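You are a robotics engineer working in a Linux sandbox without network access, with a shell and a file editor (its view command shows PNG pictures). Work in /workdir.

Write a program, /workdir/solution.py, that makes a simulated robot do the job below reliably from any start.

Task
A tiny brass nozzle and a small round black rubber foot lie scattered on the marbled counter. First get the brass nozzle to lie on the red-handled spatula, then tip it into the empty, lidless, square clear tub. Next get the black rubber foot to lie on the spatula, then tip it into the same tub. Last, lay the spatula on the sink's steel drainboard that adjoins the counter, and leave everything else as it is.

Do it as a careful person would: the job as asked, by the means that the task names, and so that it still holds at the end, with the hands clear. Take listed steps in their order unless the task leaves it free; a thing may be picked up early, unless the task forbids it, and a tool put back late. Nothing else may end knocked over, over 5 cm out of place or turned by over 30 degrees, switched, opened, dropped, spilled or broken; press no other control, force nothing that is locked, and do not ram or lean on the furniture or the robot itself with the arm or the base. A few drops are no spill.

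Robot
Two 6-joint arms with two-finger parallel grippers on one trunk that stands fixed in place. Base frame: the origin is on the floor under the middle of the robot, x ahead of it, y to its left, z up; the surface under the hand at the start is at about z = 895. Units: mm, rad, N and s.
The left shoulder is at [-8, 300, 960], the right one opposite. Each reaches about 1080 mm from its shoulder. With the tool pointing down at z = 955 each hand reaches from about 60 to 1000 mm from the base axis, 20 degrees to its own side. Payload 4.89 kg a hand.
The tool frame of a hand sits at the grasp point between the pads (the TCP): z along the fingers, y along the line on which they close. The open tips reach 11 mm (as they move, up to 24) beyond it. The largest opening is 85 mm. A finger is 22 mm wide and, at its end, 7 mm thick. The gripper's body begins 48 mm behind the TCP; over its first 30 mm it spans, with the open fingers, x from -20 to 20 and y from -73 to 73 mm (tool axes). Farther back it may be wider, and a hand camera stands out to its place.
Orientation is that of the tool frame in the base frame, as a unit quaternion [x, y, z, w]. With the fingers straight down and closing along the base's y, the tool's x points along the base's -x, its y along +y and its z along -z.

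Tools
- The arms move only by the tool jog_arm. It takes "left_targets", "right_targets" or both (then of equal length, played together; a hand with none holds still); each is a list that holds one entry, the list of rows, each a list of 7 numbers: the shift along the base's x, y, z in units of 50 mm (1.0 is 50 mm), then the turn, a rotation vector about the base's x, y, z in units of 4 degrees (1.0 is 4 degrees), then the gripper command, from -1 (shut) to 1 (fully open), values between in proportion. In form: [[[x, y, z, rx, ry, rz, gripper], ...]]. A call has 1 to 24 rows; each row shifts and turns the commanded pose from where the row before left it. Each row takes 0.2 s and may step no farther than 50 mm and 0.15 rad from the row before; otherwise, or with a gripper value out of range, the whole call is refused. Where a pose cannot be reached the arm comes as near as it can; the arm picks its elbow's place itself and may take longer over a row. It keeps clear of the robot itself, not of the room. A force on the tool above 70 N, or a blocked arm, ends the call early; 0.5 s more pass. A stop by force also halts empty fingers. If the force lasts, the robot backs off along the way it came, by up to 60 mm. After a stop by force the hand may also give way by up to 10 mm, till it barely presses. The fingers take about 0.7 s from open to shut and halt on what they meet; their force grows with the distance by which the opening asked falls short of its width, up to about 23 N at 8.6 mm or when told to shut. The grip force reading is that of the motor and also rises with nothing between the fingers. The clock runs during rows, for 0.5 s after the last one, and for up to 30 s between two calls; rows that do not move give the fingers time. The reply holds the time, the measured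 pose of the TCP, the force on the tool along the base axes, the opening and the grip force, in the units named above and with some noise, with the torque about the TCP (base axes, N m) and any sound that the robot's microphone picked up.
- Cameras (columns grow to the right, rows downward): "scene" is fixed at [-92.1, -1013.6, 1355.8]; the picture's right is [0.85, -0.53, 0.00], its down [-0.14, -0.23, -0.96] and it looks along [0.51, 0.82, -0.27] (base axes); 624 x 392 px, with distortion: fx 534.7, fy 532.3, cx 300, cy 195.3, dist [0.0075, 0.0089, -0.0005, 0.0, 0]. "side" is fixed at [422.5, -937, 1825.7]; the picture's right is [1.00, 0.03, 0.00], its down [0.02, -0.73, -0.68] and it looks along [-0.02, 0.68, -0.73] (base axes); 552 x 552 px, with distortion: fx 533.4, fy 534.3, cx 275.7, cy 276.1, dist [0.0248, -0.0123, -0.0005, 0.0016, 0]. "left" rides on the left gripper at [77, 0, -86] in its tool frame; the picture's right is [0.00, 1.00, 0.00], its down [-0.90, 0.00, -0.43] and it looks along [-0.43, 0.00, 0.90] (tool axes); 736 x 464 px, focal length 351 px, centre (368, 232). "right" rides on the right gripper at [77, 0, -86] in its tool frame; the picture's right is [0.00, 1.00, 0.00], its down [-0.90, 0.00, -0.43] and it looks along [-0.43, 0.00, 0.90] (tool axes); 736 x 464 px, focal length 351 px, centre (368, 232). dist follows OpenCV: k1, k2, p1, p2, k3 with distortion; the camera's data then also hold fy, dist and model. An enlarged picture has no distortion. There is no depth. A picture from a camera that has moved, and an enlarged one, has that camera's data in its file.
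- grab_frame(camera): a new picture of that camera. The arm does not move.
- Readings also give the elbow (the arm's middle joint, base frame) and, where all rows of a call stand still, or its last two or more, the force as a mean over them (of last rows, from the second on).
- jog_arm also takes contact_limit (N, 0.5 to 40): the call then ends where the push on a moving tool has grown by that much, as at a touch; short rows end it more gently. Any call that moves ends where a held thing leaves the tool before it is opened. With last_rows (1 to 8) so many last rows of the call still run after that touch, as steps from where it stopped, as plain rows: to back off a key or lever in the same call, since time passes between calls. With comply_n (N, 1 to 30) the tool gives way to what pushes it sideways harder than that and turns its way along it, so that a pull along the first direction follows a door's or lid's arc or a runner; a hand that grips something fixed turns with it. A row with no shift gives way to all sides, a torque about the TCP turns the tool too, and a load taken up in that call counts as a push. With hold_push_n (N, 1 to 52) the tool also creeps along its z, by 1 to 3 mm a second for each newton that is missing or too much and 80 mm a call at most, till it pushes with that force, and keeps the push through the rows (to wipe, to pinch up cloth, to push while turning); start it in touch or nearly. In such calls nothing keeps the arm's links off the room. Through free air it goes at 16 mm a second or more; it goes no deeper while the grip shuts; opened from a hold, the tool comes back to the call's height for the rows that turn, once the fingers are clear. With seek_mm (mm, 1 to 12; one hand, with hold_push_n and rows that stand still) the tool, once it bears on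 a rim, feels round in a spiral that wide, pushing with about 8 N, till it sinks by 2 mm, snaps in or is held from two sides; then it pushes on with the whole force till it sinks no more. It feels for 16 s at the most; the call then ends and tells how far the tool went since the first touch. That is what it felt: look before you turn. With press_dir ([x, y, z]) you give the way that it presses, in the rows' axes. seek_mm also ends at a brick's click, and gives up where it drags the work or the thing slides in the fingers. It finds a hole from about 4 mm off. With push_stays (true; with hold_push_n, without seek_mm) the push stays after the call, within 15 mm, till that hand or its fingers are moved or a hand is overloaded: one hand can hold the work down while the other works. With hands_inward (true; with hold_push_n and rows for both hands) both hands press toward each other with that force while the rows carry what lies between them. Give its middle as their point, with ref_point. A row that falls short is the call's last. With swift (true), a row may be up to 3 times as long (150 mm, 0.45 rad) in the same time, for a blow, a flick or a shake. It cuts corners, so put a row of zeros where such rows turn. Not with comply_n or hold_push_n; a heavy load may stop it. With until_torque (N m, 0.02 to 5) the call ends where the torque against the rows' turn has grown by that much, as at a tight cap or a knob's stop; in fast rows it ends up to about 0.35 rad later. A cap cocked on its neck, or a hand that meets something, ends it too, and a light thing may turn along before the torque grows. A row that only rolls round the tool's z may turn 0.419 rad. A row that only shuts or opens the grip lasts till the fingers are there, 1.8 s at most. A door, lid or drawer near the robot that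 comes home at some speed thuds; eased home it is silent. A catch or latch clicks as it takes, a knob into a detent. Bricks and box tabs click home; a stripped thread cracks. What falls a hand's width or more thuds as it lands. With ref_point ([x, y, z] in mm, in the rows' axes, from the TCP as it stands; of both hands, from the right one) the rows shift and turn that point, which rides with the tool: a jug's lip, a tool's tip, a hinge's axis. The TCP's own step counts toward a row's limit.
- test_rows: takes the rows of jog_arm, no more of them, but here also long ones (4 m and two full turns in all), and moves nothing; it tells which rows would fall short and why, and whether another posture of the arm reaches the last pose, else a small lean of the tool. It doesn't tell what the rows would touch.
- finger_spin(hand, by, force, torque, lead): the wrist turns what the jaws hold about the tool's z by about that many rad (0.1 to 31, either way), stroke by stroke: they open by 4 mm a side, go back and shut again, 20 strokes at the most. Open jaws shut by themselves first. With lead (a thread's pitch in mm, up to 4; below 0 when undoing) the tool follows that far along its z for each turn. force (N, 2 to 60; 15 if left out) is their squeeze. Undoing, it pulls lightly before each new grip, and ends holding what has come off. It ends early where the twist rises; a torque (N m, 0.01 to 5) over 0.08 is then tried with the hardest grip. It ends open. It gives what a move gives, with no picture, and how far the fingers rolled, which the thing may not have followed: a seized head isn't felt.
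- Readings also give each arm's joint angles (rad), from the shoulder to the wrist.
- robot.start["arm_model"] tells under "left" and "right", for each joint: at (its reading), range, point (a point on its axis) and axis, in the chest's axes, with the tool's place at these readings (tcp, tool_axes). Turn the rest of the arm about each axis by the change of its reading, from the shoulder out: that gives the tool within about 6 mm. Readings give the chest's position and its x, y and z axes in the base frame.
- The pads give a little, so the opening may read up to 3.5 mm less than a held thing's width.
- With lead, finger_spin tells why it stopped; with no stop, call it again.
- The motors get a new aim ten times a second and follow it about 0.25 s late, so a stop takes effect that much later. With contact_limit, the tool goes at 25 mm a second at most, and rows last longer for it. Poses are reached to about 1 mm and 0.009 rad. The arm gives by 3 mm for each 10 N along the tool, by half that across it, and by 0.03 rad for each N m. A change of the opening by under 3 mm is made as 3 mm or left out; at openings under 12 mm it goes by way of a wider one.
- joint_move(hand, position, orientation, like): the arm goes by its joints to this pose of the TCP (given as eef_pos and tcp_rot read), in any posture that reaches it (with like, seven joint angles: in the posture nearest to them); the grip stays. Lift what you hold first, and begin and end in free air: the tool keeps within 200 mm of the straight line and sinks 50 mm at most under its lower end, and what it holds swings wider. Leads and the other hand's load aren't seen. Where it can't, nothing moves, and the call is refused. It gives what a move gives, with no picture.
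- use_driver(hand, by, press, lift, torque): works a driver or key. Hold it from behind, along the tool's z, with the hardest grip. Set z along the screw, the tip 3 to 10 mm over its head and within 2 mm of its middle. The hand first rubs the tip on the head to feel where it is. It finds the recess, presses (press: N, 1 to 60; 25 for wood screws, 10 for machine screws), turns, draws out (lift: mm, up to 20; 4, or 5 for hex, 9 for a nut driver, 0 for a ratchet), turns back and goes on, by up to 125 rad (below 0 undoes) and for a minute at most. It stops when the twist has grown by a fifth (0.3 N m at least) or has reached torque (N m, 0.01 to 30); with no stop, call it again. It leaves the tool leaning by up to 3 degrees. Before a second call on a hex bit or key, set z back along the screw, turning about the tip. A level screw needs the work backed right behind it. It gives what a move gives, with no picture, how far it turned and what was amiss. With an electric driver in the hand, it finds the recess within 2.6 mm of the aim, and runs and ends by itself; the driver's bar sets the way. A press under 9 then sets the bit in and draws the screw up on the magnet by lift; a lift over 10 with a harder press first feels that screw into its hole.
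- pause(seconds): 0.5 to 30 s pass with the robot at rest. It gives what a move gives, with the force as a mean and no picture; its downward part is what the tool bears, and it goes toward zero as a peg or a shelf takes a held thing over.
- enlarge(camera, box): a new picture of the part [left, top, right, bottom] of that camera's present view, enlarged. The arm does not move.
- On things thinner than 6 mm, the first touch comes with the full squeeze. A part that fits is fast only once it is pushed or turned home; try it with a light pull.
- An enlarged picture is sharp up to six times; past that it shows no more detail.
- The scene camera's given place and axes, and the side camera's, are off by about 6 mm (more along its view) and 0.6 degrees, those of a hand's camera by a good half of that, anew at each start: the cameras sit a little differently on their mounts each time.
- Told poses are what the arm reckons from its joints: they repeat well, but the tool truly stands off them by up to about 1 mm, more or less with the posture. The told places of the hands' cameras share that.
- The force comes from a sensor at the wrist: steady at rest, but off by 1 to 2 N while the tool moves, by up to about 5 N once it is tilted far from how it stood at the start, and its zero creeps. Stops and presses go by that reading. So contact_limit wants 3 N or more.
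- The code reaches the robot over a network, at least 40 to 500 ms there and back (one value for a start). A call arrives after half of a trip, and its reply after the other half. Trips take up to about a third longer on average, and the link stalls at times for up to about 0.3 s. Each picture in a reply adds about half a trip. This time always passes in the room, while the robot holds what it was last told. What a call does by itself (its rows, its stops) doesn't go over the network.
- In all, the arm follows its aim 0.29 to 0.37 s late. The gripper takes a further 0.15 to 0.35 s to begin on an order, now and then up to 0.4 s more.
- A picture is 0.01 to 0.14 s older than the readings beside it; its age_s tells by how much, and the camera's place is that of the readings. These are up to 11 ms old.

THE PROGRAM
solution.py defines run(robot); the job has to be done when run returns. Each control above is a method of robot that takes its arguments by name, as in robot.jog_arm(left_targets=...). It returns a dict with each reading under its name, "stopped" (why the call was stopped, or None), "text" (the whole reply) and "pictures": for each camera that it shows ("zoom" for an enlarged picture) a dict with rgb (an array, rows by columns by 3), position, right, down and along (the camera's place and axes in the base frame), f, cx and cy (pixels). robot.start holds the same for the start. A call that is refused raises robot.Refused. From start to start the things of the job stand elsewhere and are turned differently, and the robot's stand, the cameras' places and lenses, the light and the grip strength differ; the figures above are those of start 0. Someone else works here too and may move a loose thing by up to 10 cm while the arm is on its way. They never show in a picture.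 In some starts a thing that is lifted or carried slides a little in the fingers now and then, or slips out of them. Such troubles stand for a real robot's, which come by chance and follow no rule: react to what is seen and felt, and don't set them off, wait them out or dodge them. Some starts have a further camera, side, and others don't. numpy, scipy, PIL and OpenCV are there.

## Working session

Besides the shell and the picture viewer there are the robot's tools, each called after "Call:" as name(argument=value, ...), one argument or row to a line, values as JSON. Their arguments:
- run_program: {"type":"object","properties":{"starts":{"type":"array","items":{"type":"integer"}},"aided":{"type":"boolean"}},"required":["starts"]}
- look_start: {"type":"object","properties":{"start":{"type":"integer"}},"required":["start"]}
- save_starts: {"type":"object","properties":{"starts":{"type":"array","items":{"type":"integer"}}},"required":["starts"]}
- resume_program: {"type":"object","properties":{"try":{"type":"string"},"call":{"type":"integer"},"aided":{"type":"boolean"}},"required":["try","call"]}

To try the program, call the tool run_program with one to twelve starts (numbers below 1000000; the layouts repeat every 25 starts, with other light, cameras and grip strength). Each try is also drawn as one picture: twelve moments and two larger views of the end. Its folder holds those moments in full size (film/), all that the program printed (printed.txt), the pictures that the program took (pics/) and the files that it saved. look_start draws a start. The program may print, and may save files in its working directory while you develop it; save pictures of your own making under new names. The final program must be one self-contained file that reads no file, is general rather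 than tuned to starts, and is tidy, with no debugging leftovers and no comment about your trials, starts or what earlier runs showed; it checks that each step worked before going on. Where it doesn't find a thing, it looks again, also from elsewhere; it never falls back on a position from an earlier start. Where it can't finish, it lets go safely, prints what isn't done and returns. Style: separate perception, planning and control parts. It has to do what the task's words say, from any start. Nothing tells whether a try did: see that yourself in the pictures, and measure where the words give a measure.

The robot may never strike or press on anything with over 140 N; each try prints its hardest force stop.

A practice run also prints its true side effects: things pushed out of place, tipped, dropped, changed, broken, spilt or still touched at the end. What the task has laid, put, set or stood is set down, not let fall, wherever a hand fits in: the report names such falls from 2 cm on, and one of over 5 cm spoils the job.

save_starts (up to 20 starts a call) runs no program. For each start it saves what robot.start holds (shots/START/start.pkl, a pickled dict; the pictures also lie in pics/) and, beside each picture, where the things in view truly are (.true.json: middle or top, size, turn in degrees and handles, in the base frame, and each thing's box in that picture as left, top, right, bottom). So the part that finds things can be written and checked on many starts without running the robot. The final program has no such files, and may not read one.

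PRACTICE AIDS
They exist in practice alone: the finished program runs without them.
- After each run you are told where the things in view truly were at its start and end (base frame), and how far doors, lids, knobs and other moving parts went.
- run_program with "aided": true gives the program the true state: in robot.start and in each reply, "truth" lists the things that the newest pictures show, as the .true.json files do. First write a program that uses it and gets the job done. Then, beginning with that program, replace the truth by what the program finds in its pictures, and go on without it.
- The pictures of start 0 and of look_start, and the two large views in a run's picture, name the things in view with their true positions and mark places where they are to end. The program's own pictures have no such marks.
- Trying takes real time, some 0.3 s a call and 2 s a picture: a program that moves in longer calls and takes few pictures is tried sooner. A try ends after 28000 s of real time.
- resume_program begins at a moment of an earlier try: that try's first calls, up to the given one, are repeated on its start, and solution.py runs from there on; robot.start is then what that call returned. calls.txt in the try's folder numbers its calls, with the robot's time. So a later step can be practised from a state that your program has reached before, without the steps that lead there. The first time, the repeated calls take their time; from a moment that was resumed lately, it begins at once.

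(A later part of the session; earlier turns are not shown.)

View /workdir/runs/008_start13/film.png

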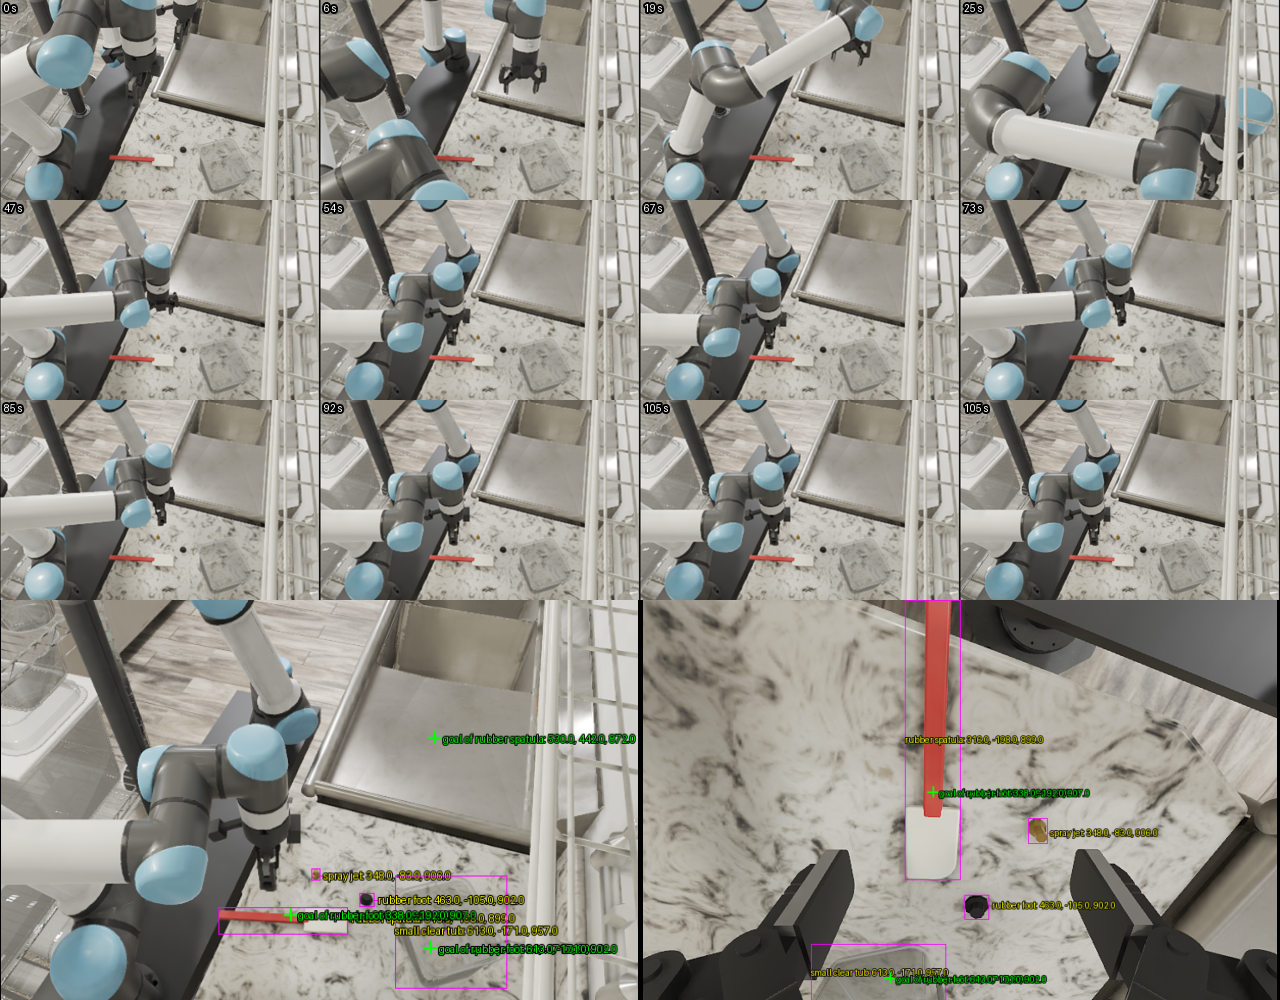

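```bash
cd /workdir; f(){ grep -n -B$3 -A$4 "$2" runs/008_start$1/log.txt | grep -v "watch_tub -> False" | sed -E 's/stopped in row ([0-9]+) \((right|left) hand\): the force on the tool changed.*\|/TOUCH \1 |/; s/ M\[[^]]*\]//; s/ F M / /' | cut -c1-250; }; echo START8; f 8 "SETBACK.*slipped" 3 4 | grep -v "^[0-9]*. *\(tip\|put\|pick\) SETBACK" | head -60; for s in 2 4 12; do echo START$s; f $s "SETBACK.*slipped" 4 3 | head -12; done
```

```text
START8
74-  #48 92.2 jog_ r1 [538.7  -0.3 928. ] [120   0   0] w10.9 F[0.0, -0.3, -0.2]  |  
75-put [ 621.4 -154.6  938.7] -74.7
76-  #49 93.7 jog_ r11 [548.3 -20.5 959.4] [118   0  -1] w0.0 F[-0.4, 0.0, 0.2] stopped in row 5 (right hand): the held thing left the tool; the commanded pose is now the measured one | N[ 540   -1  906 -171    0] 
78-recover
79-  #50 95.2 jog_ r1 [548.5 -20.9 959.4] [118   0   0] w40.0 F[-0.6, 0.1, -0.1]  |  
80-  #51 96.1 jog_ r1 [548.5 -21.  991.5] [118   0   0] w40.0 F[-0.2, -0.3, -0.2]  |  
81-  #52 97.6 jog_ r1 [548.6 -20.9 991.5] [118   0   0] w84.8 F[-0.5, -0.5, -0.4]  |  
--
128-  #76 136.5 jog_ r1 [ 621.5 -287.7  919. ] [90  0  0] w34.3 F[-0.1, -0.4, 0.5]  |  
129-  #77 137.8 jog_ r1 [ 621.5 -287.6  919.2] [90  0  0] w17.9 F[-0.5, 0.0, 0.5]  | S[ 621 -242  899   90    0] 
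130-  #78 141.2 jog_ r24 [ 625.8 -241.5 1043.3] [35  0  0] w0.0 F[-0.2, -0.9, -0.1] stopped in row 14 (right hand): the held thing left the tool; the commanded pose is now the measured one | N[ 748 -120  903  140  103] S[ 631 -241  899   45    0] SOU
132-recover
133-  #79 142.7 jog_ r1 [ 625.8 -241.4 1043. ] [35  0  0] w40.0 F[-0.3, -1.0, -0.2]  |  
134-  #80 143.6 jog_ r1 [ 625.7 -241.4 1075. ] [35  0  0] w40.0 F[-0.3, -0.1, -0.2]  |  
135-  #81 145.3 jog_ r1 [ 625.6 -241.4 1075.1] [35  0  0] w85.3 F[-0.3, -0.3, -0.2]  |  
--
220-  #127 230.7 jog_ r1 [ 580.7 -253.2  920.2] [90  0  0] w33.5 F[-0.7, -0.4, 0.7]  |  
221-  #128 232.0 jog_ r1 [ 580.7 -253.2  920.1] [90  0  0] w17.9 F[-0.4, -0.4, 0.6]  |  
222-  #129 233.4 jog_ r24 [ 582.6 -252.5  961. ] [87  0  0] w0.0 F[-0.6, -0.6, 0.0] stopped in row 4 (right hand): the held thing left the tool; the commanded pose is now the measured one | N[ 584 -109  911  138  103] S[ 582 -209  899   90    0] 
224-recover
225-  #130 234.9 jog_ r1 [ 582.8 -252.6  960.8] [87  0  0] w40.0 F[-0.7, -0.4, -0.2]  |  
226-  #131 235.8 jog_ r1 [ 582.8 -252.7  992.9] [87  0  0] w40.0 F[-0.5, -0.6, 0.2]  |  
227-  #132 237.3 jog_ r1 [ 582.8 -252.7  992.9] [87  0  0] w85.3 F[-0.7, -0.5, 0.0]  |  
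--
256-  #146 261.9 jog_ r1 [ 581.5 -254.1  920.4] [90  0  0] w34.1 F[-0.9, -0.4, 0.6]  |  
257-  #147 263.2 jog_ r1 [ 581.5 -254.2  920.5] [89  0  0] w17.9 F[-0.9, -0.4, 0.3]  | N[ 584 -109  911  139  103] S[ 582 -209  899   89    0] 
258-  #148 265.4 jog_ r24 [ 593.9 -245.9  986.5] [70  0  0] w0.0 F[-0.7, -0.4, 0.0] stopped in row 7 (right hand): the held thing left the tool; the commanded pose is now the measured one | N[666 -79 903 -97 103] S[ 586 -212  899   83    0] 
260-recover
261-  #149 266.9 jog_ r1 [ 593.8 -246.1  986.5] [70  0  0] w40.0 F[-0.5, -0.3, 0.0]  | N[ 648 -108  903   68  103] 
262-  #150 267.8 jog_ r1 [ 593.1 -246.3 1018.1] [70  0  0] w40.0 F[-0.1, -0.5, -0.5]  |  
263-  #151 269.6 jog_ r1 [ 592.9 -246.1 1018.5] [70  0  0] w85.3 F[-0.5, -0.3, 0.0]  |  
START2
241-  #141 295.8 jog_ r1 [ 558.3 -193.4  919.8] [-150    0    0] w34.0 F[0.6, -0.4, 1.0]  |  
242-  #142 297.6 jog_ r1 [ 558.3 -193.5  919.7] [-150    0    0] w18.0 F[0.7, -0.5, 1.1]  |  
243-put [498.5 304.1 895.4] -179.9
244-  #143 301.3 jog_ r24 [541.8 -50.3 952.4] [-107    0    0] w0.0 F[0.9, -0.6, 1.1] stopped in row 11 (right hand): the held thing left the tool; the commanded pose is now the measured one | S[ 523 -130  899 -117    0] 
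245: put SETBACK the spatula slipped out of the fingers
246-recover
247-  #144 302.9 jog_ r1 [541.7 -50.1 952.8] [-107    0    0] w40.1 F[0.5, -1.2, 0.4]  |  
248-  #145 303.9 jog_ r1 [541.8 -50.1 984.3] [-107    0    0] w40.1 F[0.0, -1.5, 0.8]  |  
START4
166-  #101 206.7 jog_ r14 [ 662.2 -271.2 1072.5] [-89   0   0] w17.9 F[0.8, -0.7, -0.8]  | N[ 660 -490  907  -15  103] S[ 663 -316 1043  -89    5] T[ 664 -431  957 -128    0] F[ 617 -454  910   17  120] 
167-  #102 210.8 jog_ l16 [ 380.1  518.6 1299.4] [0 0 0] w85.3 F[0.2, -0.2, 0.5]  |  
168-put [ 546.  -235.7  921. ] 60.4
169-  #103 212.6 jog_ r12 [ 594.6 -250.9 1071.5] [-107    0    0] w0.0 F[0.8, -0.1, -0.3] stopped in row 4 (right hand): the held thing left the tool; the commanded pose is now the measured one | S[ 615 -313  899 -128    0] F[ 617 -454  910   16  120
170: put SETBACK the spatula slipped out of the fingers
171: tip SETBACK the spatula slipped out of the fingers
172-recover
173-  #104 214.3 jog_ r1 [ 594.1 -250.6 1071.8] [-107    0    0] w40.0 F[0.6, -0.4, 0.2]  |  
174-  #105 215.3 jog_ r1 [ 593.9 -250.3 1103.4] [-107    0    0] w40.0 F[0.2, -0.6, -0.2]  |  
START12
183-  #110 247.7 jog_ r1 [ 551.1 -455.8  919.3] [121   1   0] w34.1 F[0.0, -0.2, 0.0]  |  
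184-  #111 249.4 jog_ r1 [ 551.2 -455.8  919.4] [121   1   0] w18.0 F[0.0, 0.0, -0.1]  | S[ 528 -415  899  120    0] 
185-put [518.  292.5 896.4] -159.8
186-  #112 253.1 jog_ r24 [ 431.3 -413.3  954.1] [94  0  0] w0.0 F[0.8, -0.4, -0.1] stopped in row 9 (right hand): the held thing left the tool; the commanded pose is now the measured one | S[ 471 -391  899  105    0] 
187: put SETBACK the spatula slipped out of the fingers
188-recover
189-  #113 254.8 jog_ r1 [ 431.2 -413.3  954.2] [94  0  0] w40.1 F[0.5, -0.1, -0.1]  |  
190-  #114 256.0 jog_ r1 [ 431.  -413.6  986.3] [94  0  0] w40.1 F[0.1, -0.3, -0.3]  |  
```

```bash
cd /workdir; f(){ grep -n -B$3 -A$4 "$2" runs/008_start$1/log.txt | grep -v "watch_tub -> False" | sed -E 's/stopped in row ([0-9]+) \((right|left) hand\): the force on the tool changed.*\|/TOUCH \1 |/; s/ M\[[^]]*\]//; s/ F M / /; s/ F\[[^]]*\]//' | cut -c1-200; }; for s in 6 9 10; do echo START$s; head -1 runs/008_start$s/log.txt; f $s "not where" 13 0; done; echo; grep -h -A3 check_tub runs/008_start6/log.txt | grep -E "watch|enla" | head -12 | cut -c1-120; for s in 2 3 4 5 7 8 9 10 11 12 13; do echo -n "$s: "; grep -m1 "search spatula" runs/008_start$s/log.txt | cut -c1-60; done
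```

```text
START6
start N[ 445  -14  906 -161    0] S[ 329 -162  899  -12    0] T[ 695 -447  957  -43    0] F[ 544 -125  902 -151    0]
30-  #25 41.7 grab r0 [ 444.9  -15.3 1066.6] [-60   0   0] w85.0  |  
32- sight brass nozzle -> [445.5 -15.1 893.5] 0.0 
33-seek spatula
34-  #26 44.1 jog_ r7 [ 285.2 -153.6 1066. ] [-11   0   0] w85.0  |  
35-  #27 44.1 grab r0 [ 285.2 -153.6 1066. ] [-11   0   0] w85.0  |  
37- sight spatula -> [ 292.6 -155.4  893.5] -11.8 
38-pick brass nozzle
39-  #28 46.9 jog_ r9 [445.3 -14.9 948.1] [0 0 0] w85.0  | N[ 430  -74  906 -157    0] 
40-  #29 46.9 grab r0 [445.3 -14.9 948.1] [0 0 0] w85.0  | N[ 429  -75  906 -157    0] 
42- sight brass nozzle -> [430.8 -75.1 893.5] 0.0 
43: pick SETBACK the brass nozzle is not where it was
START9
start N[ 329 -171  906  -91    0] S[ 438 -100  899   -3    0] T[ 570 -320  957   45    0] F[ 596    7  902 -127    0]
168-  #104 216.0 grab r0 [ 628.3 -320.5 1135.9] [ 0 12  0] w85.1  |  
169- watch_tub -> True [ 569.6 -320.5  895.3] 44.7
170- sight rubber foot -> [ 574.7 -326.8  895.3] 0.0 
171-seek spatula
172-  #105 218.7 jog_ r6 [ 421.5 -164.9 1068. ] [30  0  0] w85.1  |  
173-  #106 218.7 grab r0 [ 421.5 -164.9 1068. ] [30  0  0] w85.1  |  
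175- sight spatula -> [ 429.4 -160.5  895.3] 30.4 
176-pick spatula
177-  #107 220.9 jog_ r5 [ 421.2 -165.7  950.6] [30  0  0] w85.1  | S[ 417 -113  899   30    0] 
178-  #108 220.9 grab r0 [ 421.2 -165.7  950.6] [30  0  0] w85.1  | S[ 401 -103  899   29    0] 
180- sight spatula -> None 
181: pick SETBACK the spatula is not where it was
START10
start N[ 503 -234  906 -103    0] S[ 374 -265  899   60    0] T[ 708 -331  957  156    0] F[ 705 -190  902   34    0]
30-  #25 52.0 grab r0 [ 503.3 -234.2 1070.7] [-90   0   0] w85.2  |  
32- sight brass nozzle -> [ 503.1 -233.2  897.4] 0.0 
33-seek spatula
34-  #26 57.5 jog_ r19 [ 349.7 -304.3 1070.5] [60  0  0] w85.2  |  
35-  #27 57.5 grab r0 [ 349.7 -304.3 1070.5] [60  0  0] w85.2  |  
37- sight spatula -> [ 355.1 -296.6  897.4] 59.5 
38-pick brass nozzle
39-  #28 60.7 jog_ r8 [ 503.2 -233.5  951.6] [90  0  0] w85.2  | N[ 489 -289  906 -103    0] 
40-  #29 60.7 grab r0 [ 503.2 -233.5  951.6] [90  0  0] w85.2  |  
42- sight brass nozzle -> [ 490.1 -288.8  897.4] 0.0 
43: pick SETBACK the brass nozzle is not where it was

  #60 95.4 enla l0 [ 567.5  380.  1152.2] [-81  -5  34] w85.0 F M  |  
 watch_tub -> True [ 692.5 -437.1  893.5] 135.9
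  #64 104.5 enla l0 [ 566.7  380.1 1154.2] [-81  -5  34] w85.0 F M  |  
 watch_tub -> True [ 685.1 -444.7  893.5] 49.0
  #68 113.3 enla l0 [ 366.1  -38.7 1153.9] [-52 -21  27] w85.0 F M  | N[ 674 -407 1064  154    0] S[ 613 -346 1050  -45 
 watch_tub -> True [ 693.1 -445.6  893.5] 136.7
  #91 160.8 enla l0 [ 566.6  380.2 1153.6] [-81  -5  34] w85.0 F M  |  
 watch_tub -> True [ 694.5 -438.3  893.5] 134.5
  #95 169.5 enla l0 [ 366.2  -39.8 1203.5] [-51 -22  27] w85.0 F M  |  
 watch_tub -> True [ 695.2 -447.7  893.5] 136.9
  #99 178.2 enla l0 [ 566.8  380.1 1153.7] [-81  -5  34] w85.0 F M  | N[ 684 -409 1065  154    0] 
 watch_tub -> True [ 685.6 -441.1  893.5] 47.9
2:  search spatula -> [ 582.2 -115.4  893.6] -136.3 
3:  search spatula -> [ 617.2 -221.7  893.9] -29.4 
4:  search spatula -> [625.5 -27.8 896.2] -73.7 
5:  search spatula -> [ 316.8 -176.6  895.5] 86.3 
7:  search spatula -> [ 303.5 -117.2  896.5] -97.7 
8:  search spatula -> [ 590.3 -284.3  897.7] 177.5 
9:  search spatula -> [401.  -97.8 895.3] -3.5 
10:  search spatula -> [ 354.8 -296.6  897.4] 59.8 
11:  search spatula -> [ 381.4 -255.7  894.9] -177.3 
12:  search spatula -> [ 403.  -351.2  895.5] 18.9 
13:  search spatula -> [ 276.3 -207.6  896.9] 14.7 
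```

```bash
cd /workdir && ls && wc -l src/*.py && cat build.sh && cat src/p0_head.py src/p1_view.py
```

```text
build.sh
dbg.py
dev.py
exp_common.py
geo.py
lib.py
mont.py
pics
runs
shots
solution.py
src
start0
summ.py
t_body.py
t_cal.py
t_counter.py
t_find.py
t_plan.py
t_rim.py
t_rim2.py
t_steel.py
t_world.py
tmp
   56 src/dev_tail.py
  142 src/p0_head.py
  205 src/p1_view.py
  190 src/p2_find.py
  174 src/p3_counter.py
  439 src/p4_plan.py
  138 src/p5_control.py
  214 src/p6_job.py
 1558 total
#!/bin/bash
cd /workdir
cat src/p[0-6]_*.py > lib.py
if [ "$1" = dev ]; then cat lib.py src/dev_tail.py > solution.py; else cp lib.py solution.py; fi
"""Tip the brass nozzle and the rubber foot into the clear tub with the spatula.

The right hand does the work: it sets each part on the spatula's blade, takes
the handle, tips the part into the tub and at last lays the spatula on the
drainboard.  The left hand only lends its camera.  Units are mm, rad and N,
in the robot's base frame.

After some shared geometry come perception, planning, control and the job.
"""
import itertools
from dataclasses import dataclass, replace

import cv2
import numpy as np
from scipy import ndimage, optimize
from scipy.spatial.transform import Rotation

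UP = np.array([0.0, 0.0, 1.0])
NOMINAL_COUNTER_Z = 895.0
DRAINBOARD_DEPTH = 23.0

# The spatula, measured along its axis from the middle of the red handle.
HANDLE_LENGTH, HANDLE_WIDTH, HANDLE_HEIGHT = 174.0, 17.0, 9.0
BLADE_ROOT, BLADE_TIP, BLADE_WIDTH, BLADE_HEIGHT = 79.0, 163.0, 52.0, 8.0
LOAD_POINT = np.array([124.0, 0.0, BLADE_HEIGHT])

# The tub: half sizes of its rim's outer lip, of its opening and of its floor.
TUB_HEIGHT, TUB_CORNER = 125.0, 21.0
TUB_LIP = np.array([80.5, 70.5])
TUB_OPENING = np.array([73.5, 63.5])
TUB_FLOOR = np.array([63.0, 53.0])

FULLY_OPEN = 85.0


class Setback(Exception):
    """A step did not work out; the job looks again and goes on from what it sees."""


def unit(angle):
    """The level unit vector with this heading."""
    return np.stack([np.cos(angle), np.sin(angle), np.zeros_like(angle, float)], axis=-1)


def wrap(angle):
    return (angle + np.pi) % (2 * np.pi) - np.pi


def at_height(point, z):
    return np.array([point[0], point[1], z], float)


def level_distance(a, b):
    return np.linalg.norm((np.asarray(a) - b)[..., :2], axis=-1)


def turned(vectors):
    """The rotation matrices of these rotation vectors."""
    vectors = np.array(vectors, float)
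    return Rotation.from_rotvec(vectors.reshape(-1, 3)).as_matrix().reshape(vectors.shape + (3,))


def combinations(*choices):
    """All combinations of the choices, as one array for each of them."""
    return np.array(list(itertools.product(*choices)), float).T


class Pose:
    """A frame, or a stack of frames: the origin and, as columns, the axes."""

    def __init__(self, place, axes):
        shape = np.broadcast_shapes(np.shape(place)[:-1], np.shape(axes)[:-2])
        self.place = np.array(np.broadcast_to(place, shape + (3,)), float)
        self.axes = np.array(np.broadcast_to(axes, shape + (3, 3)), float)

    @classmethod
    def level(cls, place, heading):
        """The pose of a thing that lies flat, with its origin on its underside."""
        return cls(place, turned(np.multiply.outer(heading, UP)))

    @property
    def heading(self):
        return np.arctan2(self.axes[..., 1, 0], self.axes[..., 0, 0])

    def __getitem__(self, index):
        return Pose(self.place[index], self.axes[index])

    def __matmul__(self, other):
        return Pose(self.place + (self.axes @ other.place[..., None])[..., 0],
                    self.axes @ other.axes)

    def inverse(self):
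        axes = np.swapaxes(self.axes, -1, -2)
        return Pose(-(axes @ self.place[..., None])[..., 0], axes)

    def shifted(self, shift):
        return Pose(self.place + shift, self.axes)

    def raised(self, height):
        return self.shifted(np.multiply.outer(height, UP))

    def backed(self, distance):
        """A hand's pose drawn back along its fingers."""
        return self.shifted(-distance * self.axes[..., 2])

    def to_base(self, points):
        place = self.place[..., None, :] if self.place.ndim > 1 else self.place
        return place + np.asarray(points, float) @ np.swapaxes(self.axes, -1, -2)

    def to_own(self, points):
        return (np.asarray(points, float) - self.place) @ self.axes


def spatula_balls():
    """Balls (x, y, z, radius) along the handle and round the blade."""
    handle = [(x, 0, HANDLE_HEIGHT / 2, 9) for x in np.linspace(-80, BLADE_ROOT, 12)]
    edge = BLADE_WIDTH / 2 - 4
    sides = [(x, y, BLADE_HEIGHT / 2, 5) for x in np.linspace(BLADE_ROOT + 4, BLADE_TIP - 4, 8)
             for y in (-edge, edge)]
    tip = [(BLADE_TIP - 4, y, BLADE_HEIGHT / 2, 5) for y in (-edge / 2, 0, edge / 2)]
    return np.array(handle + sides + tip, float)


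@dataclass(frozen=True, eq=False)
class Thing:
    """One of the things that are handled.

    `balls` cover it, in its own frame.  The fingers come down with `opening`.
    `pinches` are tried in turn: the fingertips' height over its underside,
    and the least and the greatest width that tell of a sound grip there.
    """
    name: str
    balls: np.ndarray
    opening: float
    pinches: tuple


NOZZLE = Thing("brass nozzle", np.array([[0.0, 0, 11, 12]]), 38.0, ((9.5, 7, 14), (1.0, 7, 26)))
FOOT = Thing("rubber foot", np.array([[0.0, 0, 7, 14]]), 46.0, ((7.0, 11, 31), (1.0, 7, 31)))
SPATULA = Thing("spatula", spatula_balls(), 34.0, ((0.7, 13, 22),))


# =============================================================================
# Perception
# =============================================================================

CAMERA_PLACE = np.array([77.0, 0.0, -86.0])
CAMERA_AXES = np.array([[0.0, 1.0, 0.0], [-0.9028, 0.0, -0.43], [-0.43, 0.0, 0.9028]])
CAMERA_F, CAMERA_CENTRE = 351.3, np.array([368.0, 232.0])
# Where the open gripper shows in its own camera's picture (left half, pixels).
GRIPPER_OUTLINE = np.array([
    [-40, 430], [20, 385], [120, 362], [150, 335], [195, 290], [222, 272], [262, 274],
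    [270, 345], [240, 420], [245, 445], [368, 445], [368, 500], [-40, 500]], float)


@dataclass
class Grid:
    """A level raster: rows run along the base's x, columns along its y."""
    corner: np.ndarray
    shape: tuple
    cell: float

    @classmethod
    def spanning(cls, low, high, cell):
        low, high = np.array(low[:2], float), np.array(high[:2], float)
        return cls(low, tuple(np.ceil((high - low) / cell).astype(int) + 1), cell)

    @classmethod
    def around(cls, point, radius, cell):
        return cls.spanning(np.array(point[:2]) - radius, np.array(point[:2]) + radius, cell)

    def place(self, index):
        return self.corner + np.asarray(index, float) * self.cell

    def index(self, points):
        return (np.asarray(points, float)[..., :2] - self.corner) / self.cell

    def cells(self, z):
        places = self.place(np.moveaxis(np.indices(self.shape), 0, -1))
        return np.dstack([places, np.full(self.shape, z)])

    def sample(self, raster, points):
        index = np.moveaxis(self.index(points), -1, 0)
        values = ndimage.map_coordinates(raster, index.reshape(2, -1), order=1, mode="nearest")
        return values.reshape(index.shape[1:])


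SURVEY_GRID = Grid.spanning([150, -850], [950, 350], 2.0)


class View:
    """A picture from the camera of a fully open hand, and its geometry.

    `mount` is the error of the camera's mounting in the tool's axes: a shift
    and a rotation vector.
    """

    def __init__(self, picture, side, tool_axes, mount):
        self.picture, self.side, self.tool_axes = picture, side, tool_axes
        self.rgb = np.asarray(picture["rgb"], np.float32)
        self.grey = self.rgb.mean(axis=2)
        self.f, self.centre = picture["f"], np.array([picture["cx"], picture["cy"]]) - 0.5
        self.told_axes = np.array([picture[k] for k in ("right", "down", "along")], float)
        self.clear = self._beside_gripper()
        self.set_mount(mount)

    def set_mount(self, mount):
        self.origin = np.asarray(self.picture["position"], float) + self.tool_axes @ mount[:3]
        self.axes = self.told_axes @ turned(self.tool_axes @ mount[3:]).T

    def _beside_gripper(self):
        clear = np.ones(self.grey.shape, np.uint8)
        for mirror in (1, -1):
            slopes = (GRIPPER_OUTLINE - CAMERA_CENTRE) * [mirror, 1] / CAMERA_F
            rays = np.c_[slopes, np.ones(len(slopes))] @ CAMERA_AXES @ self.tool_axes.T
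            seen = rays @ self.told_axes.T
            pixels = self.centre + self.f * seen[:, :2] / np.maximum(seen[:, 2:], 0.05)
            cv2.fillPoly(clear, [pixels.round().astype(np.int32)], 0)
        return clear

    def hide(self, centres, radii):
        """Mark what these balls cover in the picture as hidden."""
        for centre, radius in zip(centres, radii):
            size = self.pixel_size(centre)
            if size * self.f > radius:
                middle = np.clip(self.project(centre), -20000, 20000)
                cv2.circle(self.clear, tuple(map(int, middle)), int(radius / size), 0, -1)

    def project(self, points):
        seen = (np.asarray(points, float) - self.origin) @ self.axes.T
        return self.centre + self.f * seen[..., :2] / np.maximum(seen[..., 2:], 1.0)

    def rays(self, pixels):
        slopes = (np.asarray(pixels, float) - self.centre) / self.f
        return slopes @ self.axes[:2] + self.axes[2]

    def on_plane(self, pixels, z):
        rays = self.rays(pixels)
        return self.origin + rays * (z - self.origin[2]) / np.minimum(rays[..., 2:], -1e-3)

    def shows(self, points):
        """Whether these points lie in the picture and are not hidden."""
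        pixels = self.project(points).reshape(-1, 2)
        inside = ndimage.map_coordinates(self.clear, pixels.T[::-1], order=0, cval=0)
        return inside.reshape(np.shape(points)[:-1]) > 0

    def pixel_size(self, point):
        return float((np.asarray(point) - self.origin) @ self.axes[2]) / self.f

    def footprint(self, z):
        """A grid over the part of the plane z that the picture shows well."""
        return Grid.around(self.on_plane(self.centre, z), 400.0, 1.25)

    def rectify(self, image, grid, z):
        """The image as it lies on the level plane z, and where it is valid."""
        steps = np.array([[0, grid.cell, 0], [grid.cell, 0, 0],
                          at_height(grid.corner, z) - self.origin]).T
        lens = np.array([[self.f, 0, self.centre[0]], [0, self.f, self.centre[1]], [0, 0, 1]])
        homography, size = lens @ self.axes @ steps, grid.shape[::-1]
        flat = cv2.warpPerspective(image, homography, size, borderMode=cv2.BORDER_REPLICATE,
                                   flags=cv2.INTER_LINEAR | cv2.WARP_INVERSE_MAP)
        valid = cv2.warpPerspective(self.clear, homography, size,
                                    flags=cv2.INTER_NEAREST | cv2.WARP_INVERSE_MAP)
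        rows, columns = np.ogrid[:grid.shape[0], :grid.shape[1]]
        ahead = homography[2, 0] * columns + homography[2, 1] * rows + homography[2, 2] > 1.0
        return flat, (valid > 0) & ahead


def blur(image, sigma):
    return cv2.GaussianBlur(np.asarray(image, np.float32), (0, 0), sigma)


def disc(radius):
    return cv2.getStructuringElement(cv2.MORPH_ELLIPSE, (2 * int(round(radius)) + 1,) * 2)


def morph(mask, operation, radius):
    return cv2.morphologyEx(mask.astype(np.uint8), operation, disc(radius)) > 0


def texture(view, grid, z):
    """The fine pattern on the plane z, freed of shading and exposure."""
    flat, valid = view.rectify(np.log(view.grey + 8.0), grid, z)
    fine = blur(flat, 1.5 / grid.cell)
    return fine - blur(flat, 7.0 / grid.cell), morph(valid, cv2.MORPH_ERODE, 6.0 / grid.cell)


def peak_offset(before, peak, after):
    return 0.5 * (before - after) / min(before - 2 * peak + after, -1e-9)


def match_patches(first, second, grid, half=16, search=12):
    """Pairs of places at which two textures show the same patch of marble."""
    (image_a, valid_a), (image_b, valid_b) = first, second
    reach, pairs = half + search, []
    usable = ndimage.minimum_filter(valid_a & valid_b, 2 * half + 9, mode="constant")
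    for row in range(reach, grid.shape[0] - reach, half + 4):
        for column in range(reach, grid.shape[1] - reach, half + 4):
            if not usable[row, column]:
                continue
            patch = image_a[row - half:row + half + 1, column - half:column + half + 1]
            field = image_b[row - reach:row + reach + 1, column - reach:column + reach + 1]
            score = cv2.matchTemplate(field, patch, cv2.TM_CCOEFF_NORMED)
            i, j = np.unravel_index(score.argmax(), score.shape)
            if score[i, j] < 0.8 or not (0 < i < 2 * search and 0 < j < 2 * search):
                continue
            across, along = score[i - 1:i + 2, j], score[i, j - 1:j + 2]
            if score[i, j] - max(across[[0, 2]].mean(), along[[0, 2]].mean()) < 0.02:
                continue
            shift = np.array([i + peak_offset(*across), j + peak_offset(*along)]) - search
            pairs.append([grid.place([row, column]), grid.place([row, column] + shift)])
    return np.array(pairs).reshape(-1, 2, 2)


def calibrate(views, grid):
    """Each camera's mounting error and the counter's height, from the marble.

    They are chosen so that the pattern lies at the same place in all views.
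    """
    nominal = np.r_[np.zeros(12), NOMINAL_COUNTER_Z]
    spread = np.r_[([4.0] * 3 + [0.008] * 3) * 2, 1.0]

    def apply(trial):
        mounts = {"right": trial[:6], "left": trial[6:12]}
        for view in views:
            view.set_mount(mounts[view.side])
        return mounts, float(trial[12])

    def misfit(trial):
        _, z = apply(trial)
        gaps = [(a.on_plane(in_a, z) - b.on_plane(in_b, z))[:, :2].ravel()
                for a, in_a, b, in_b in matches]
        return np.concatenate(gaps + [(trial - nominal) / spread])

    state = nominal
    for _ in range(2):
        _, level = apply(state)
        textures = [texture(view, grid, level) for view in views]
        matches = []
        for (a, on_a), (b, on_b) in itertools.combinations(zip(views, textures), 2):
            pairs = match_patches(on_a, on_b, grid)
            points = np.concatenate([pairs, np.full((len(pairs), 2, 1), level)], axis=2)
            matches.append((a, a.project(points[:, 0]), b, b.project(points[:, 1])))
        state = optimize.least_squares(misfit, state, loss="soft_l1", x_scale=spread).x
    return apply(state)
```

```bash
cd /workdir && cat src/p2_find.py
```

```text
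def rounded_outline(half, z, count=96):
    """Points round a level rounded rectangle with the tub's corners."""
    angles = np.linspace(0, 2 * np.pi, count, endpoint=False)
    rays = np.stack([np.cos(angles), np.sin(angles)], axis=1)
    reach = np.full(count, half.max() * 1.5)
    for _ in range(12):
        reach -= rounded_distance(rays * reach[:, None], half)
    return np.c_[rays * reach[:, None], np.full(count, z)]


def rounded_distance(points, half):
    """Level distance from such a rectangle's outline, negative inside it."""
    beyond = np.abs(points[..., :2]) - (half - TUB_CORNER)
    return (np.linalg.norm(np.maximum(beyond, 0), axis=-1)
            + np.minimum(beyond.max(axis=-1), 0) - TUB_CORNER)


LIP_OUTLINE = rounded_outline(TUB_LIP, TUB_HEIGHT - 1.0)
FLOOR_OUTLINE = rounded_outline(TUB_FLOOR, 2.0)


def plastic_edges(view, near):
    """Thin lines that are bluer than what is round them, as clear plastic's edges are."""
    width = max(3.0 / view.pixel_size(near), 2.0)
    blue = blur(np.log(view.rgb[..., 2] + 10) - np.log(view.rgb[..., 0] + 10), 0.35 * width)
    blue = np.clip(128 + 500 * (blue - np.median(blue)), 0, 255)
    round_about = cv2.medianBlur(blue.round().astype(np.uint8), 2 * int(2.5 * width) + 1)
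    return np.clip((blue - round_about) / 15.0, -1, 1).astype(np.float32)


def outline_score(view, edges, outline):
    """Mean edge strength along the outline; what is hidden counts as little."""
    shown = view.shows(outline)
    values = ndimage.map_coordinates(edges, view.project(outline).T[::-1], order=1)
    return float(values[shown].sum() / max(shown.sum(), 0.5 * len(outline)))


def tub_guesses(views, grid, z, count=3):
    """The placements whose lip best matches the edges at the height of the tub's rim."""
    total, seen = np.zeros(grid.shape, np.float32), np.zeros(grid.shape, np.float32)
    for view in views:
        edges = plastic_edges(view, view.on_plane(view.centre, z + TUB_HEIGHT))
        flat, valid = view.rectify(edges, grid, z + TUB_HEIGHT - 1.0)
        total += flat * valid
        seen += valid
    evidence = blur(total / np.maximum(seen, 1), 1.5 / grid.cell)
    half = int(110 / grid.cell)
    best, headings = np.full(grid.shape, -1.0, np.float32), np.zeros(grid.shape)
    for heading in np.radians(np.arange(0, 180, 3)):
        kernel = np.zeros((2 * half + 1,) * 2, np.float32)
        lip = Pose.level(np.zeros(3), heading).to_base(LIP_OUTLINE)[:, :2] / grid.cell
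        cv2.polylines(kernel, [(lip[:, ::-1] + half).round().astype(np.int32)], True, 1.0)
        score = cv2.filter2D(evidence, -1, kernel / kernel.sum(), borderType=cv2.BORDER_CONSTANT)
        headings[score > best] = heading
        best = np.maximum(best, score)
    guesses = []
    for _ in range(count):
        row, column = np.unravel_index(best.argmax(), best.shape)
        guesses.append(Pose.level(at_height(grid.place([row, column]), z), headings[row, column]))
        cv2.circle(best, (int(column), int(row)), int(30 / grid.cell), -1.0, -1)
    return guesses


def fit_tub(view, near, radius):
    """The tub within `radius` of `near` that best fits the view, and how well it does."""
    edges = plastic_edges(view, near + TUB_HEIGHT * UP)

    def score(trial):
        tub = Pose.level(at_height(trial, near[2]), trial[2] / 80.0)
        return (0.75 * outline_score(view, edges, tub.to_base(LIP_OUTLINE))
                + 0.25 * outline_score(view, edges, tub.to_base(FLOOR_OUTLINE)))

    fits = []
    for guess in tub_guesses([view], Grid.around(near, radius + 110, 2.0), near[2], 2):
        start = np.r_[guess.place[:2], 80.0 * guess.heading]
        simplex = start + np.vstack([np.zeros(3), 2.0 * np.eye(3)])
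        fits.append(optimize.minimize(lambda trial: -score(trial), start, method="Nelder-Mead",
                                      options={"initial_simplex": simplex, "xatol": 0.1}))
    best = min(fits, key=lambda fit: fit.fun)
    return Pose.level(at_height(best.x, near[2]), best.x[2] / 80.0), -best.fun


def find_tub(views, grid, z):
    """The tub, fitted in the view that looks down on it most steeply; None if there is none."""
    fits = [(None, 0.45)]
    for guess in tub_guesses(views, grid, z):
        showing = [view for view in views if view.shows(guess.to_base(LIP_OUTLINE)).mean() > 0.8]
        if showing:
            steepest = min(showing, key=lambda view: level_distance(view.origin, guess.place))
            fits.append(fit_tub(steepest, guess.place, 15.0))
    return max(fits, key=lambda fit: fit[1])[0]


def colours(view):
    """Logarithms of red, green and blue, with the light's colour cast taken out."""
    logs = np.log(view.rgb + 6.0)
    cast = np.median((logs - logs[..., 1:2])[view.clear > 0][::7], axis=0)
    return logs - cast


def blobs(mask):
    """The row and column indices of each connected part of the mask."""
    labels, _ = ndimage.label(mask)
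    return [np.argwhere(labels[box] == k + 1) + [box[0].start, box[1].start]
            for k, box in enumerate(ndimage.find_objects(labels))]


def principal_axes(points):
    """Heading of the points' longest spread, and how many times longer than wide it is."""
    variances, vectors = np.linalg.eigh(np.cov(points.T) + 1e-6 * np.eye(2))
    return np.arctan2(vectors[1, 1], vectors[0, 1]), np.sqrt(variances[1] / variances[0])


def blade_likeness(view, spatula):
    """How plain and white the blade of this spatula would be; 0 where it is hidden."""
    along, across = np.meshgrid(np.arange(92, 152, 2.0), np.arange(-20, 21, 2.0))
    face = spatula.to_base(np.stack([along, across, np.full_like(along, BLADE_HEIGHT)], axis=-1))
    shown = view.shows(face)
    if shown.mean() < 0.6:
        return 0.0
    pixels = np.moveaxis(view.project(face), -1, 0)[::-1]
    shade = np.log(ndimage.map_coordinates(view.grey, pixels, order=1) + 6.0)
    detail = np.abs(blur(shade, 1.0) - ndimage.median_filter(shade, 11))[shown]
    white = np.log(np.percentile(view.grey[view.clear > 0][::7], 70) + 6.0)
    dimness = max(white - np.median(shade[shown]) - 0.25, 0.0)
    return float(-np.log(np.percentile(detail, 60) / 0.008 + 0.1) - 4.0 * dimness)


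def find_spatula(view, grid, z, expected=None):
    """The spatula lying flat on the plane z, and the length of handle that shows."""
    logs = colours(view)
    red, valid = view.rectify(logs[..., 0] - logs[..., 1], grid, z + HANDLE_HEIGHT / 2)
    for cells in sorted(blobs((red > 0.55) & valid), key=len, reverse=True)[:3]:
        if len(cells) * grid.cell ** 2 < 40 * HANDLE_WIDTH:
            break
        points = grid.place(cells)
        (_, _), sides, angle = cv2.minAreaRect(points.astype(np.float32))
        heading = np.radians(angle) + (np.pi / 2 if sides[1] > sides[0] else 0.0)
        if min(sides) > 2 * HANDLE_WIDTH or max(sides) > HANDLE_LENGTH + 25:
            continue
        if max(sides) > 0.8 * HANDLE_LENGTH:
            heading = principal_axes(points)[0]
        middle = at_height(points.mean(axis=0), z)
        along = (points - middle[:2]) @ unit(heading)[:2]
        ends = np.array([along.min(), along.max()])
        whole = view.shows(middle + 4 * UP + (ends + [-8, 8])[:, None] * unit(heading))
        if not whole.any() or (whole.all() and np.ptp(ends) < HANDLE_LENGTH - 15):
            continue
        centres = ends + np.array([1, -1]) * HANDLE_LENGTH / 2
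        centre = middle + centres[whole].mean() * unit(heading)
        options = [Pose.level(centre, heading + turn) for turn in (0.0, np.pi)]
        likeness = [blade_likeness(view, option) + 9.0 * is_near(option, expected, 15.0, 0.15)
                    for option in options]
        if abs(likeness[0] - likeness[1]) > 0.4:
            return options[int(np.argmax(likeness))], float(np.ptp(ends))
    return None, 0.0


def is_near(pose, other, distance, angle):
    return bool(other is not None and level_distance(pose.place, other.place) < distance
                and abs(wrap(pose.heading - other.heading)) < angle)


def roundish_blobs(strength, mask, grid, z, areas):
    """Place and strength of the mask's compact blobs with an area in this range."""
    return [(at_height(grid.place(cells.mean(axis=0)), z), np.median(strength[tuple(cells.T)]))
            for cells in blobs(mask)
            if areas[0] < len(cells) * grid.cell ** 2 < areas[1] and principal_axes(cells)[1] < 2.4]


def find_nozzle(view, grid, z):
    """Small brass-coloured blobs on the plane z, and how yellow they are."""
    logs, valid = view.rectify(colours(view), grid, z + 8.0)
    yellow, red = logs[..., 1] - logs[..., 2], logs[..., 0] - logs[..., 1]
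    mask = (yellow > 0.25) & (red > 0.04) & (red < 0.5) & valid
    return roundish_blobs(yellow, morph(mask, cv2.MORPH_CLOSE, 2 / grid.cell), grid, z, (110, 700))


def find_foot(view, grid, z):
    """Round black blobs on the plane z, and how black they are."""
    shade, valid = view.rectify(np.log(view.rgb.max(axis=2) + 6.0), grid, z + 5.0)
    white = blur(cv2.dilate(blur(shade, 3 / grid.cell), disc(24 / grid.cell)), 8 / grid.cell)
    darkness = white - shade
    mask = morph((darkness > 0.8) & valid, cv2.MORPH_OPEN, 7 / grid.cell)
    return roundish_blobs(darkness, mask, grid, z, (330, 1100))


PART_FINDERS = {NOZZLE: find_nozzle, FOOT: find_foot}
```

```bash
cd /workdir && cat src/p3_counter.py
```

```text
# The marble goes on up the backsplash, so the counter looks this much deeper than it is.
BACKSPLASH_BLEED = 9.0


def pattern_agreement(views, grid, z):
    """For each cell, how well the steepest view of it agrees with another on the plane z.

    It is high on bare marble alone: the pattern must vary both ways, which
    leaves out straight edges.
    """
    cells = grid.cells(z)
    slopes, valids, slants = [], [], []
    for view in views:
        pattern, valid = texture(view, grid, z)
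        slopes.append(np.array(np.gradient(pattern)) * valid)
        valids.append(valid)
        slants.append(np.where(valid, level_distance(cells, view.origin), np.inf))
    steepest, window = np.argmin(slants, axis=0), 9.0 / grid.cell
    best = np.zeros(grid.shape, np.float32)
    for i, j in itertools.combinations(range(len(views)), 2):
        both = valids[i] & valids[j]
        wanted = both & ((steepest == i) | (steepest == j))
        if wanted.any():
            (ax, ay), (bx, by) = slopes[i] * both, slopes[j] * both
            ways = [(ax, bx), (ay, by), (ax + ay, bx + by), (ax - ay, bx - by)]
            agreement = np.min([2 * blur(a * b, window) / (blur(a * a + b * b, window) + 2e-5)
                                for a, b in ways], axis=0)
            best = np.maximum(best, agreement * wanted)
    return best


def signed_distance(mask, cell):
    """Distance to the mask's edge, positive inside it."""
    return (ndimage.distance_transform_edt(mask) - ndimage.distance_transform_edt(~mask)) * cell


def largest_blob(mask, what):
    if not mask.any():
        raise Setback(f"the {what} is not in sight")
    largest = np.zeros(mask.shape, bool)
    largest[tuple(max(blobs(mask), key=len).T)] = True
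    return largest


class Counter:
    """The marbled counter: its outline, and where unknown things stand on it."""

    def __init__(self, views, grid, z, tub):
        self.grid, self.z = grid, z
        marble = morph(pattern_agreement(views, grid, z) > 0.5, cv2.MORPH_OPEN, 8 / grid.cell)
        marble = morph(marble, cv2.MORPH_CLOSE, 12 / grid.cell)
        bare = largest_blob(morph(marble, cv2.MORPH_OPEN, 30 / grid.cell), "counter")

        cells = grid.cells(z)
        x, y = cells[..., 0], cells[..., 1]
        self.front = float(x[bare].min())
        backs = np.where(bare, x, -np.inf).max(axis=0)[bare.any(axis=0)]
        lefts = np.where(bare, y, -np.inf).max(axis=1)[bare.any(axis=1)]
        self.back = np.percentile(backs, 75) - BACKSPLASH_BLEED
        self.left = np.percentile(lefts, 75)

        unexplained = ~bare & (rounded_distance(tub.to_own(cells), TUB_LIP) > 35)
        clutter = morph(unexplained & (self.inside(cells) > 0), cv2.MORPH_OPEN, 45 / grid.cell)
        clutter[:, 0] = True
        self._to_clutter = -signed_distance(clutter, grid.cell)

    def inside(self, points):
        """How far the points lie within the counter's edges."""
        x, y = points[..., 0], points[..., 1]
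        return np.minimum(np.minimum(x - self.front, self.back - x), self.left - y)

    def to_clutter(self, points):
        """Level distance to what is no part of the job, or was not seen."""
        return self.grid.sample(self._to_clutter, points)


class Drainboard:
    """The plain, patternless stretch of steel to the left of the counter."""

    def __init__(self, views, counter):
        self.z = counter.z - DRAINBOARD_DEPTH
        self.grid = grid = Grid.spanning([counter.front, counter.left],
                                         [counter.back, counter.left + 560], 2.0)
        roughness = np.full(grid.shape, np.inf, np.float32)
        for view in views:
            pattern, valid = texture(view, grid, self.z)
            rough = np.sqrt(blur(pattern ** 2 * valid, 5.0 / grid.cell))
            roughness = np.minimum(roughness, np.where(valid, rough, np.inf))
        plain = morph(roughness < 0.02, cv2.MORPH_CLOSE, 6 / grid.cell)
        plain = np.pad(morph(plain, cv2.MORPH_OPEN, 50 / grid.cell)[1:-1, 1:-1], 1)
        self._inside = signed_distance(largest_blob(plain, "drainboard"), grid.cell)

    def inside(self, points):
        """How far the points lie within its edges."""
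        return self.grid.sample(self._inside, points)


class World:
    """What is known of the scene; `poses` has None for a thing that is lost or held."""

    def __init__(self, views):
        self.mounts, z = calibrate(views, SURVEY_GRID)
        overhead = [view for view in views if view.side == "right"]
        self.tub = find_tub(overhead, SURVEY_GRID, z)
        if self.tub is None:
            raise Setback("the tub is not in sight")
        self.counter = Counter(overhead, SURVEY_GRID, z, self.tub)
        self.drainboard = Drainboard(views, self.counter)
        self.poses = dict.fromkeys((SPATULA, NOZZLE, FOOT))
        for thing in self.poses:
            self.poses[thing] = self.search(thing, overhead)

    def in_tub(self, point):
        return rounded_distance(self.tub.to_own(point), TUB_FLOOR) < 0

    def on_blade(self, point, margin=0.0):
        if self.poses[SPATULA] is None:
            return False
        along, across, _ = self.poses[SPATULA].to_own(point)
        return (BLADE_ROOT + margin < along < BLADE_TIP - margin
                and abs(across) < BLADE_WIDTH / 2 - margin)

    def ground(self, point):
        """The height of the counter or the drainboard under this point."""
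        return self.drainboard.z if self.drainboard.inside(point) > -20 else self.counter.z

    def sightings(self, thing, view, grid):
        """Poses at which the view may show the thing, each with a weight."""
        levels = {self.ground(corner) for corner in grid.cells(0.0)[::40, ::40].reshape(-1, 3)}
        if thing is SPATULA:
            found = [find_spatula(view, grid, z, self.poses[SPATULA]) for z in levels]
            return [(pose, length) for pose, length in found
                    if pose is not None and self.ground(pose.place) == pose.place[2]]
        found = [(place, strength) for z in levels
                 for place, strength in PART_FINDERS[thing](view, grid, z)
                 if self.ground(place) == z
                 and max(self.counter.inside(place), self.drainboard.inside(place)) > 5]
        return [(Pose.level(self._settled(place, view), 0.0), weight) for place, weight in found]

    def _settled(self, place, view):
        """A part's place, allowing for the blade's height if it lies on that."""
        higher = view.on_plane(view.project(place), place[2] + BLADE_HEIGHT)
        return higher if self.on_blade(higher) else place

    def sight(self, thing, view):
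        """The thing's pose, if the view shows it not far from where it was; else None."""
        found = self.sightings(thing, view, Grid.around(self.poses[thing].place, 230.0, 1.25))
        return max(found, key=lambda sighting: sighting[1])[0] if found else None

    def search(self, thing, views):
        """The thing's pose on which these views agree best, or None."""
        found = [(pose, weight, level_distance(view.origin, pose.place)) for view in views
                 for pose, weight in self.sightings(thing, view, view.footprint(self.counter.z))]

        def merit(sighting):
            pose, weight, slant = sighting
            votes = sum(vote for other, vote, _ in found if is_near(other, pose, 20.0, 0.3))
            return votes + weight - 0.001 * slant

        return max(found, key=merit)[0] if found else None

    def watch_tub(self, view):
        """Follow the tub if it has been moved; tells whether the view shows where it is."""
        if view.shows(self.tub.to_base(LIP_OUTLINE)).mean() < 0.5:
            return False
        tub, score = fit_tub(view, self.tub.place, 120.0)
        if score < 0.35:
            return False
        off = rounded_distance(self.tub.to_own(tub.to_base(LIP_OUTLINE)), TUB_LIP)
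        if np.abs(off).max() > 5.0:
            self.tub = tub
        return True
```

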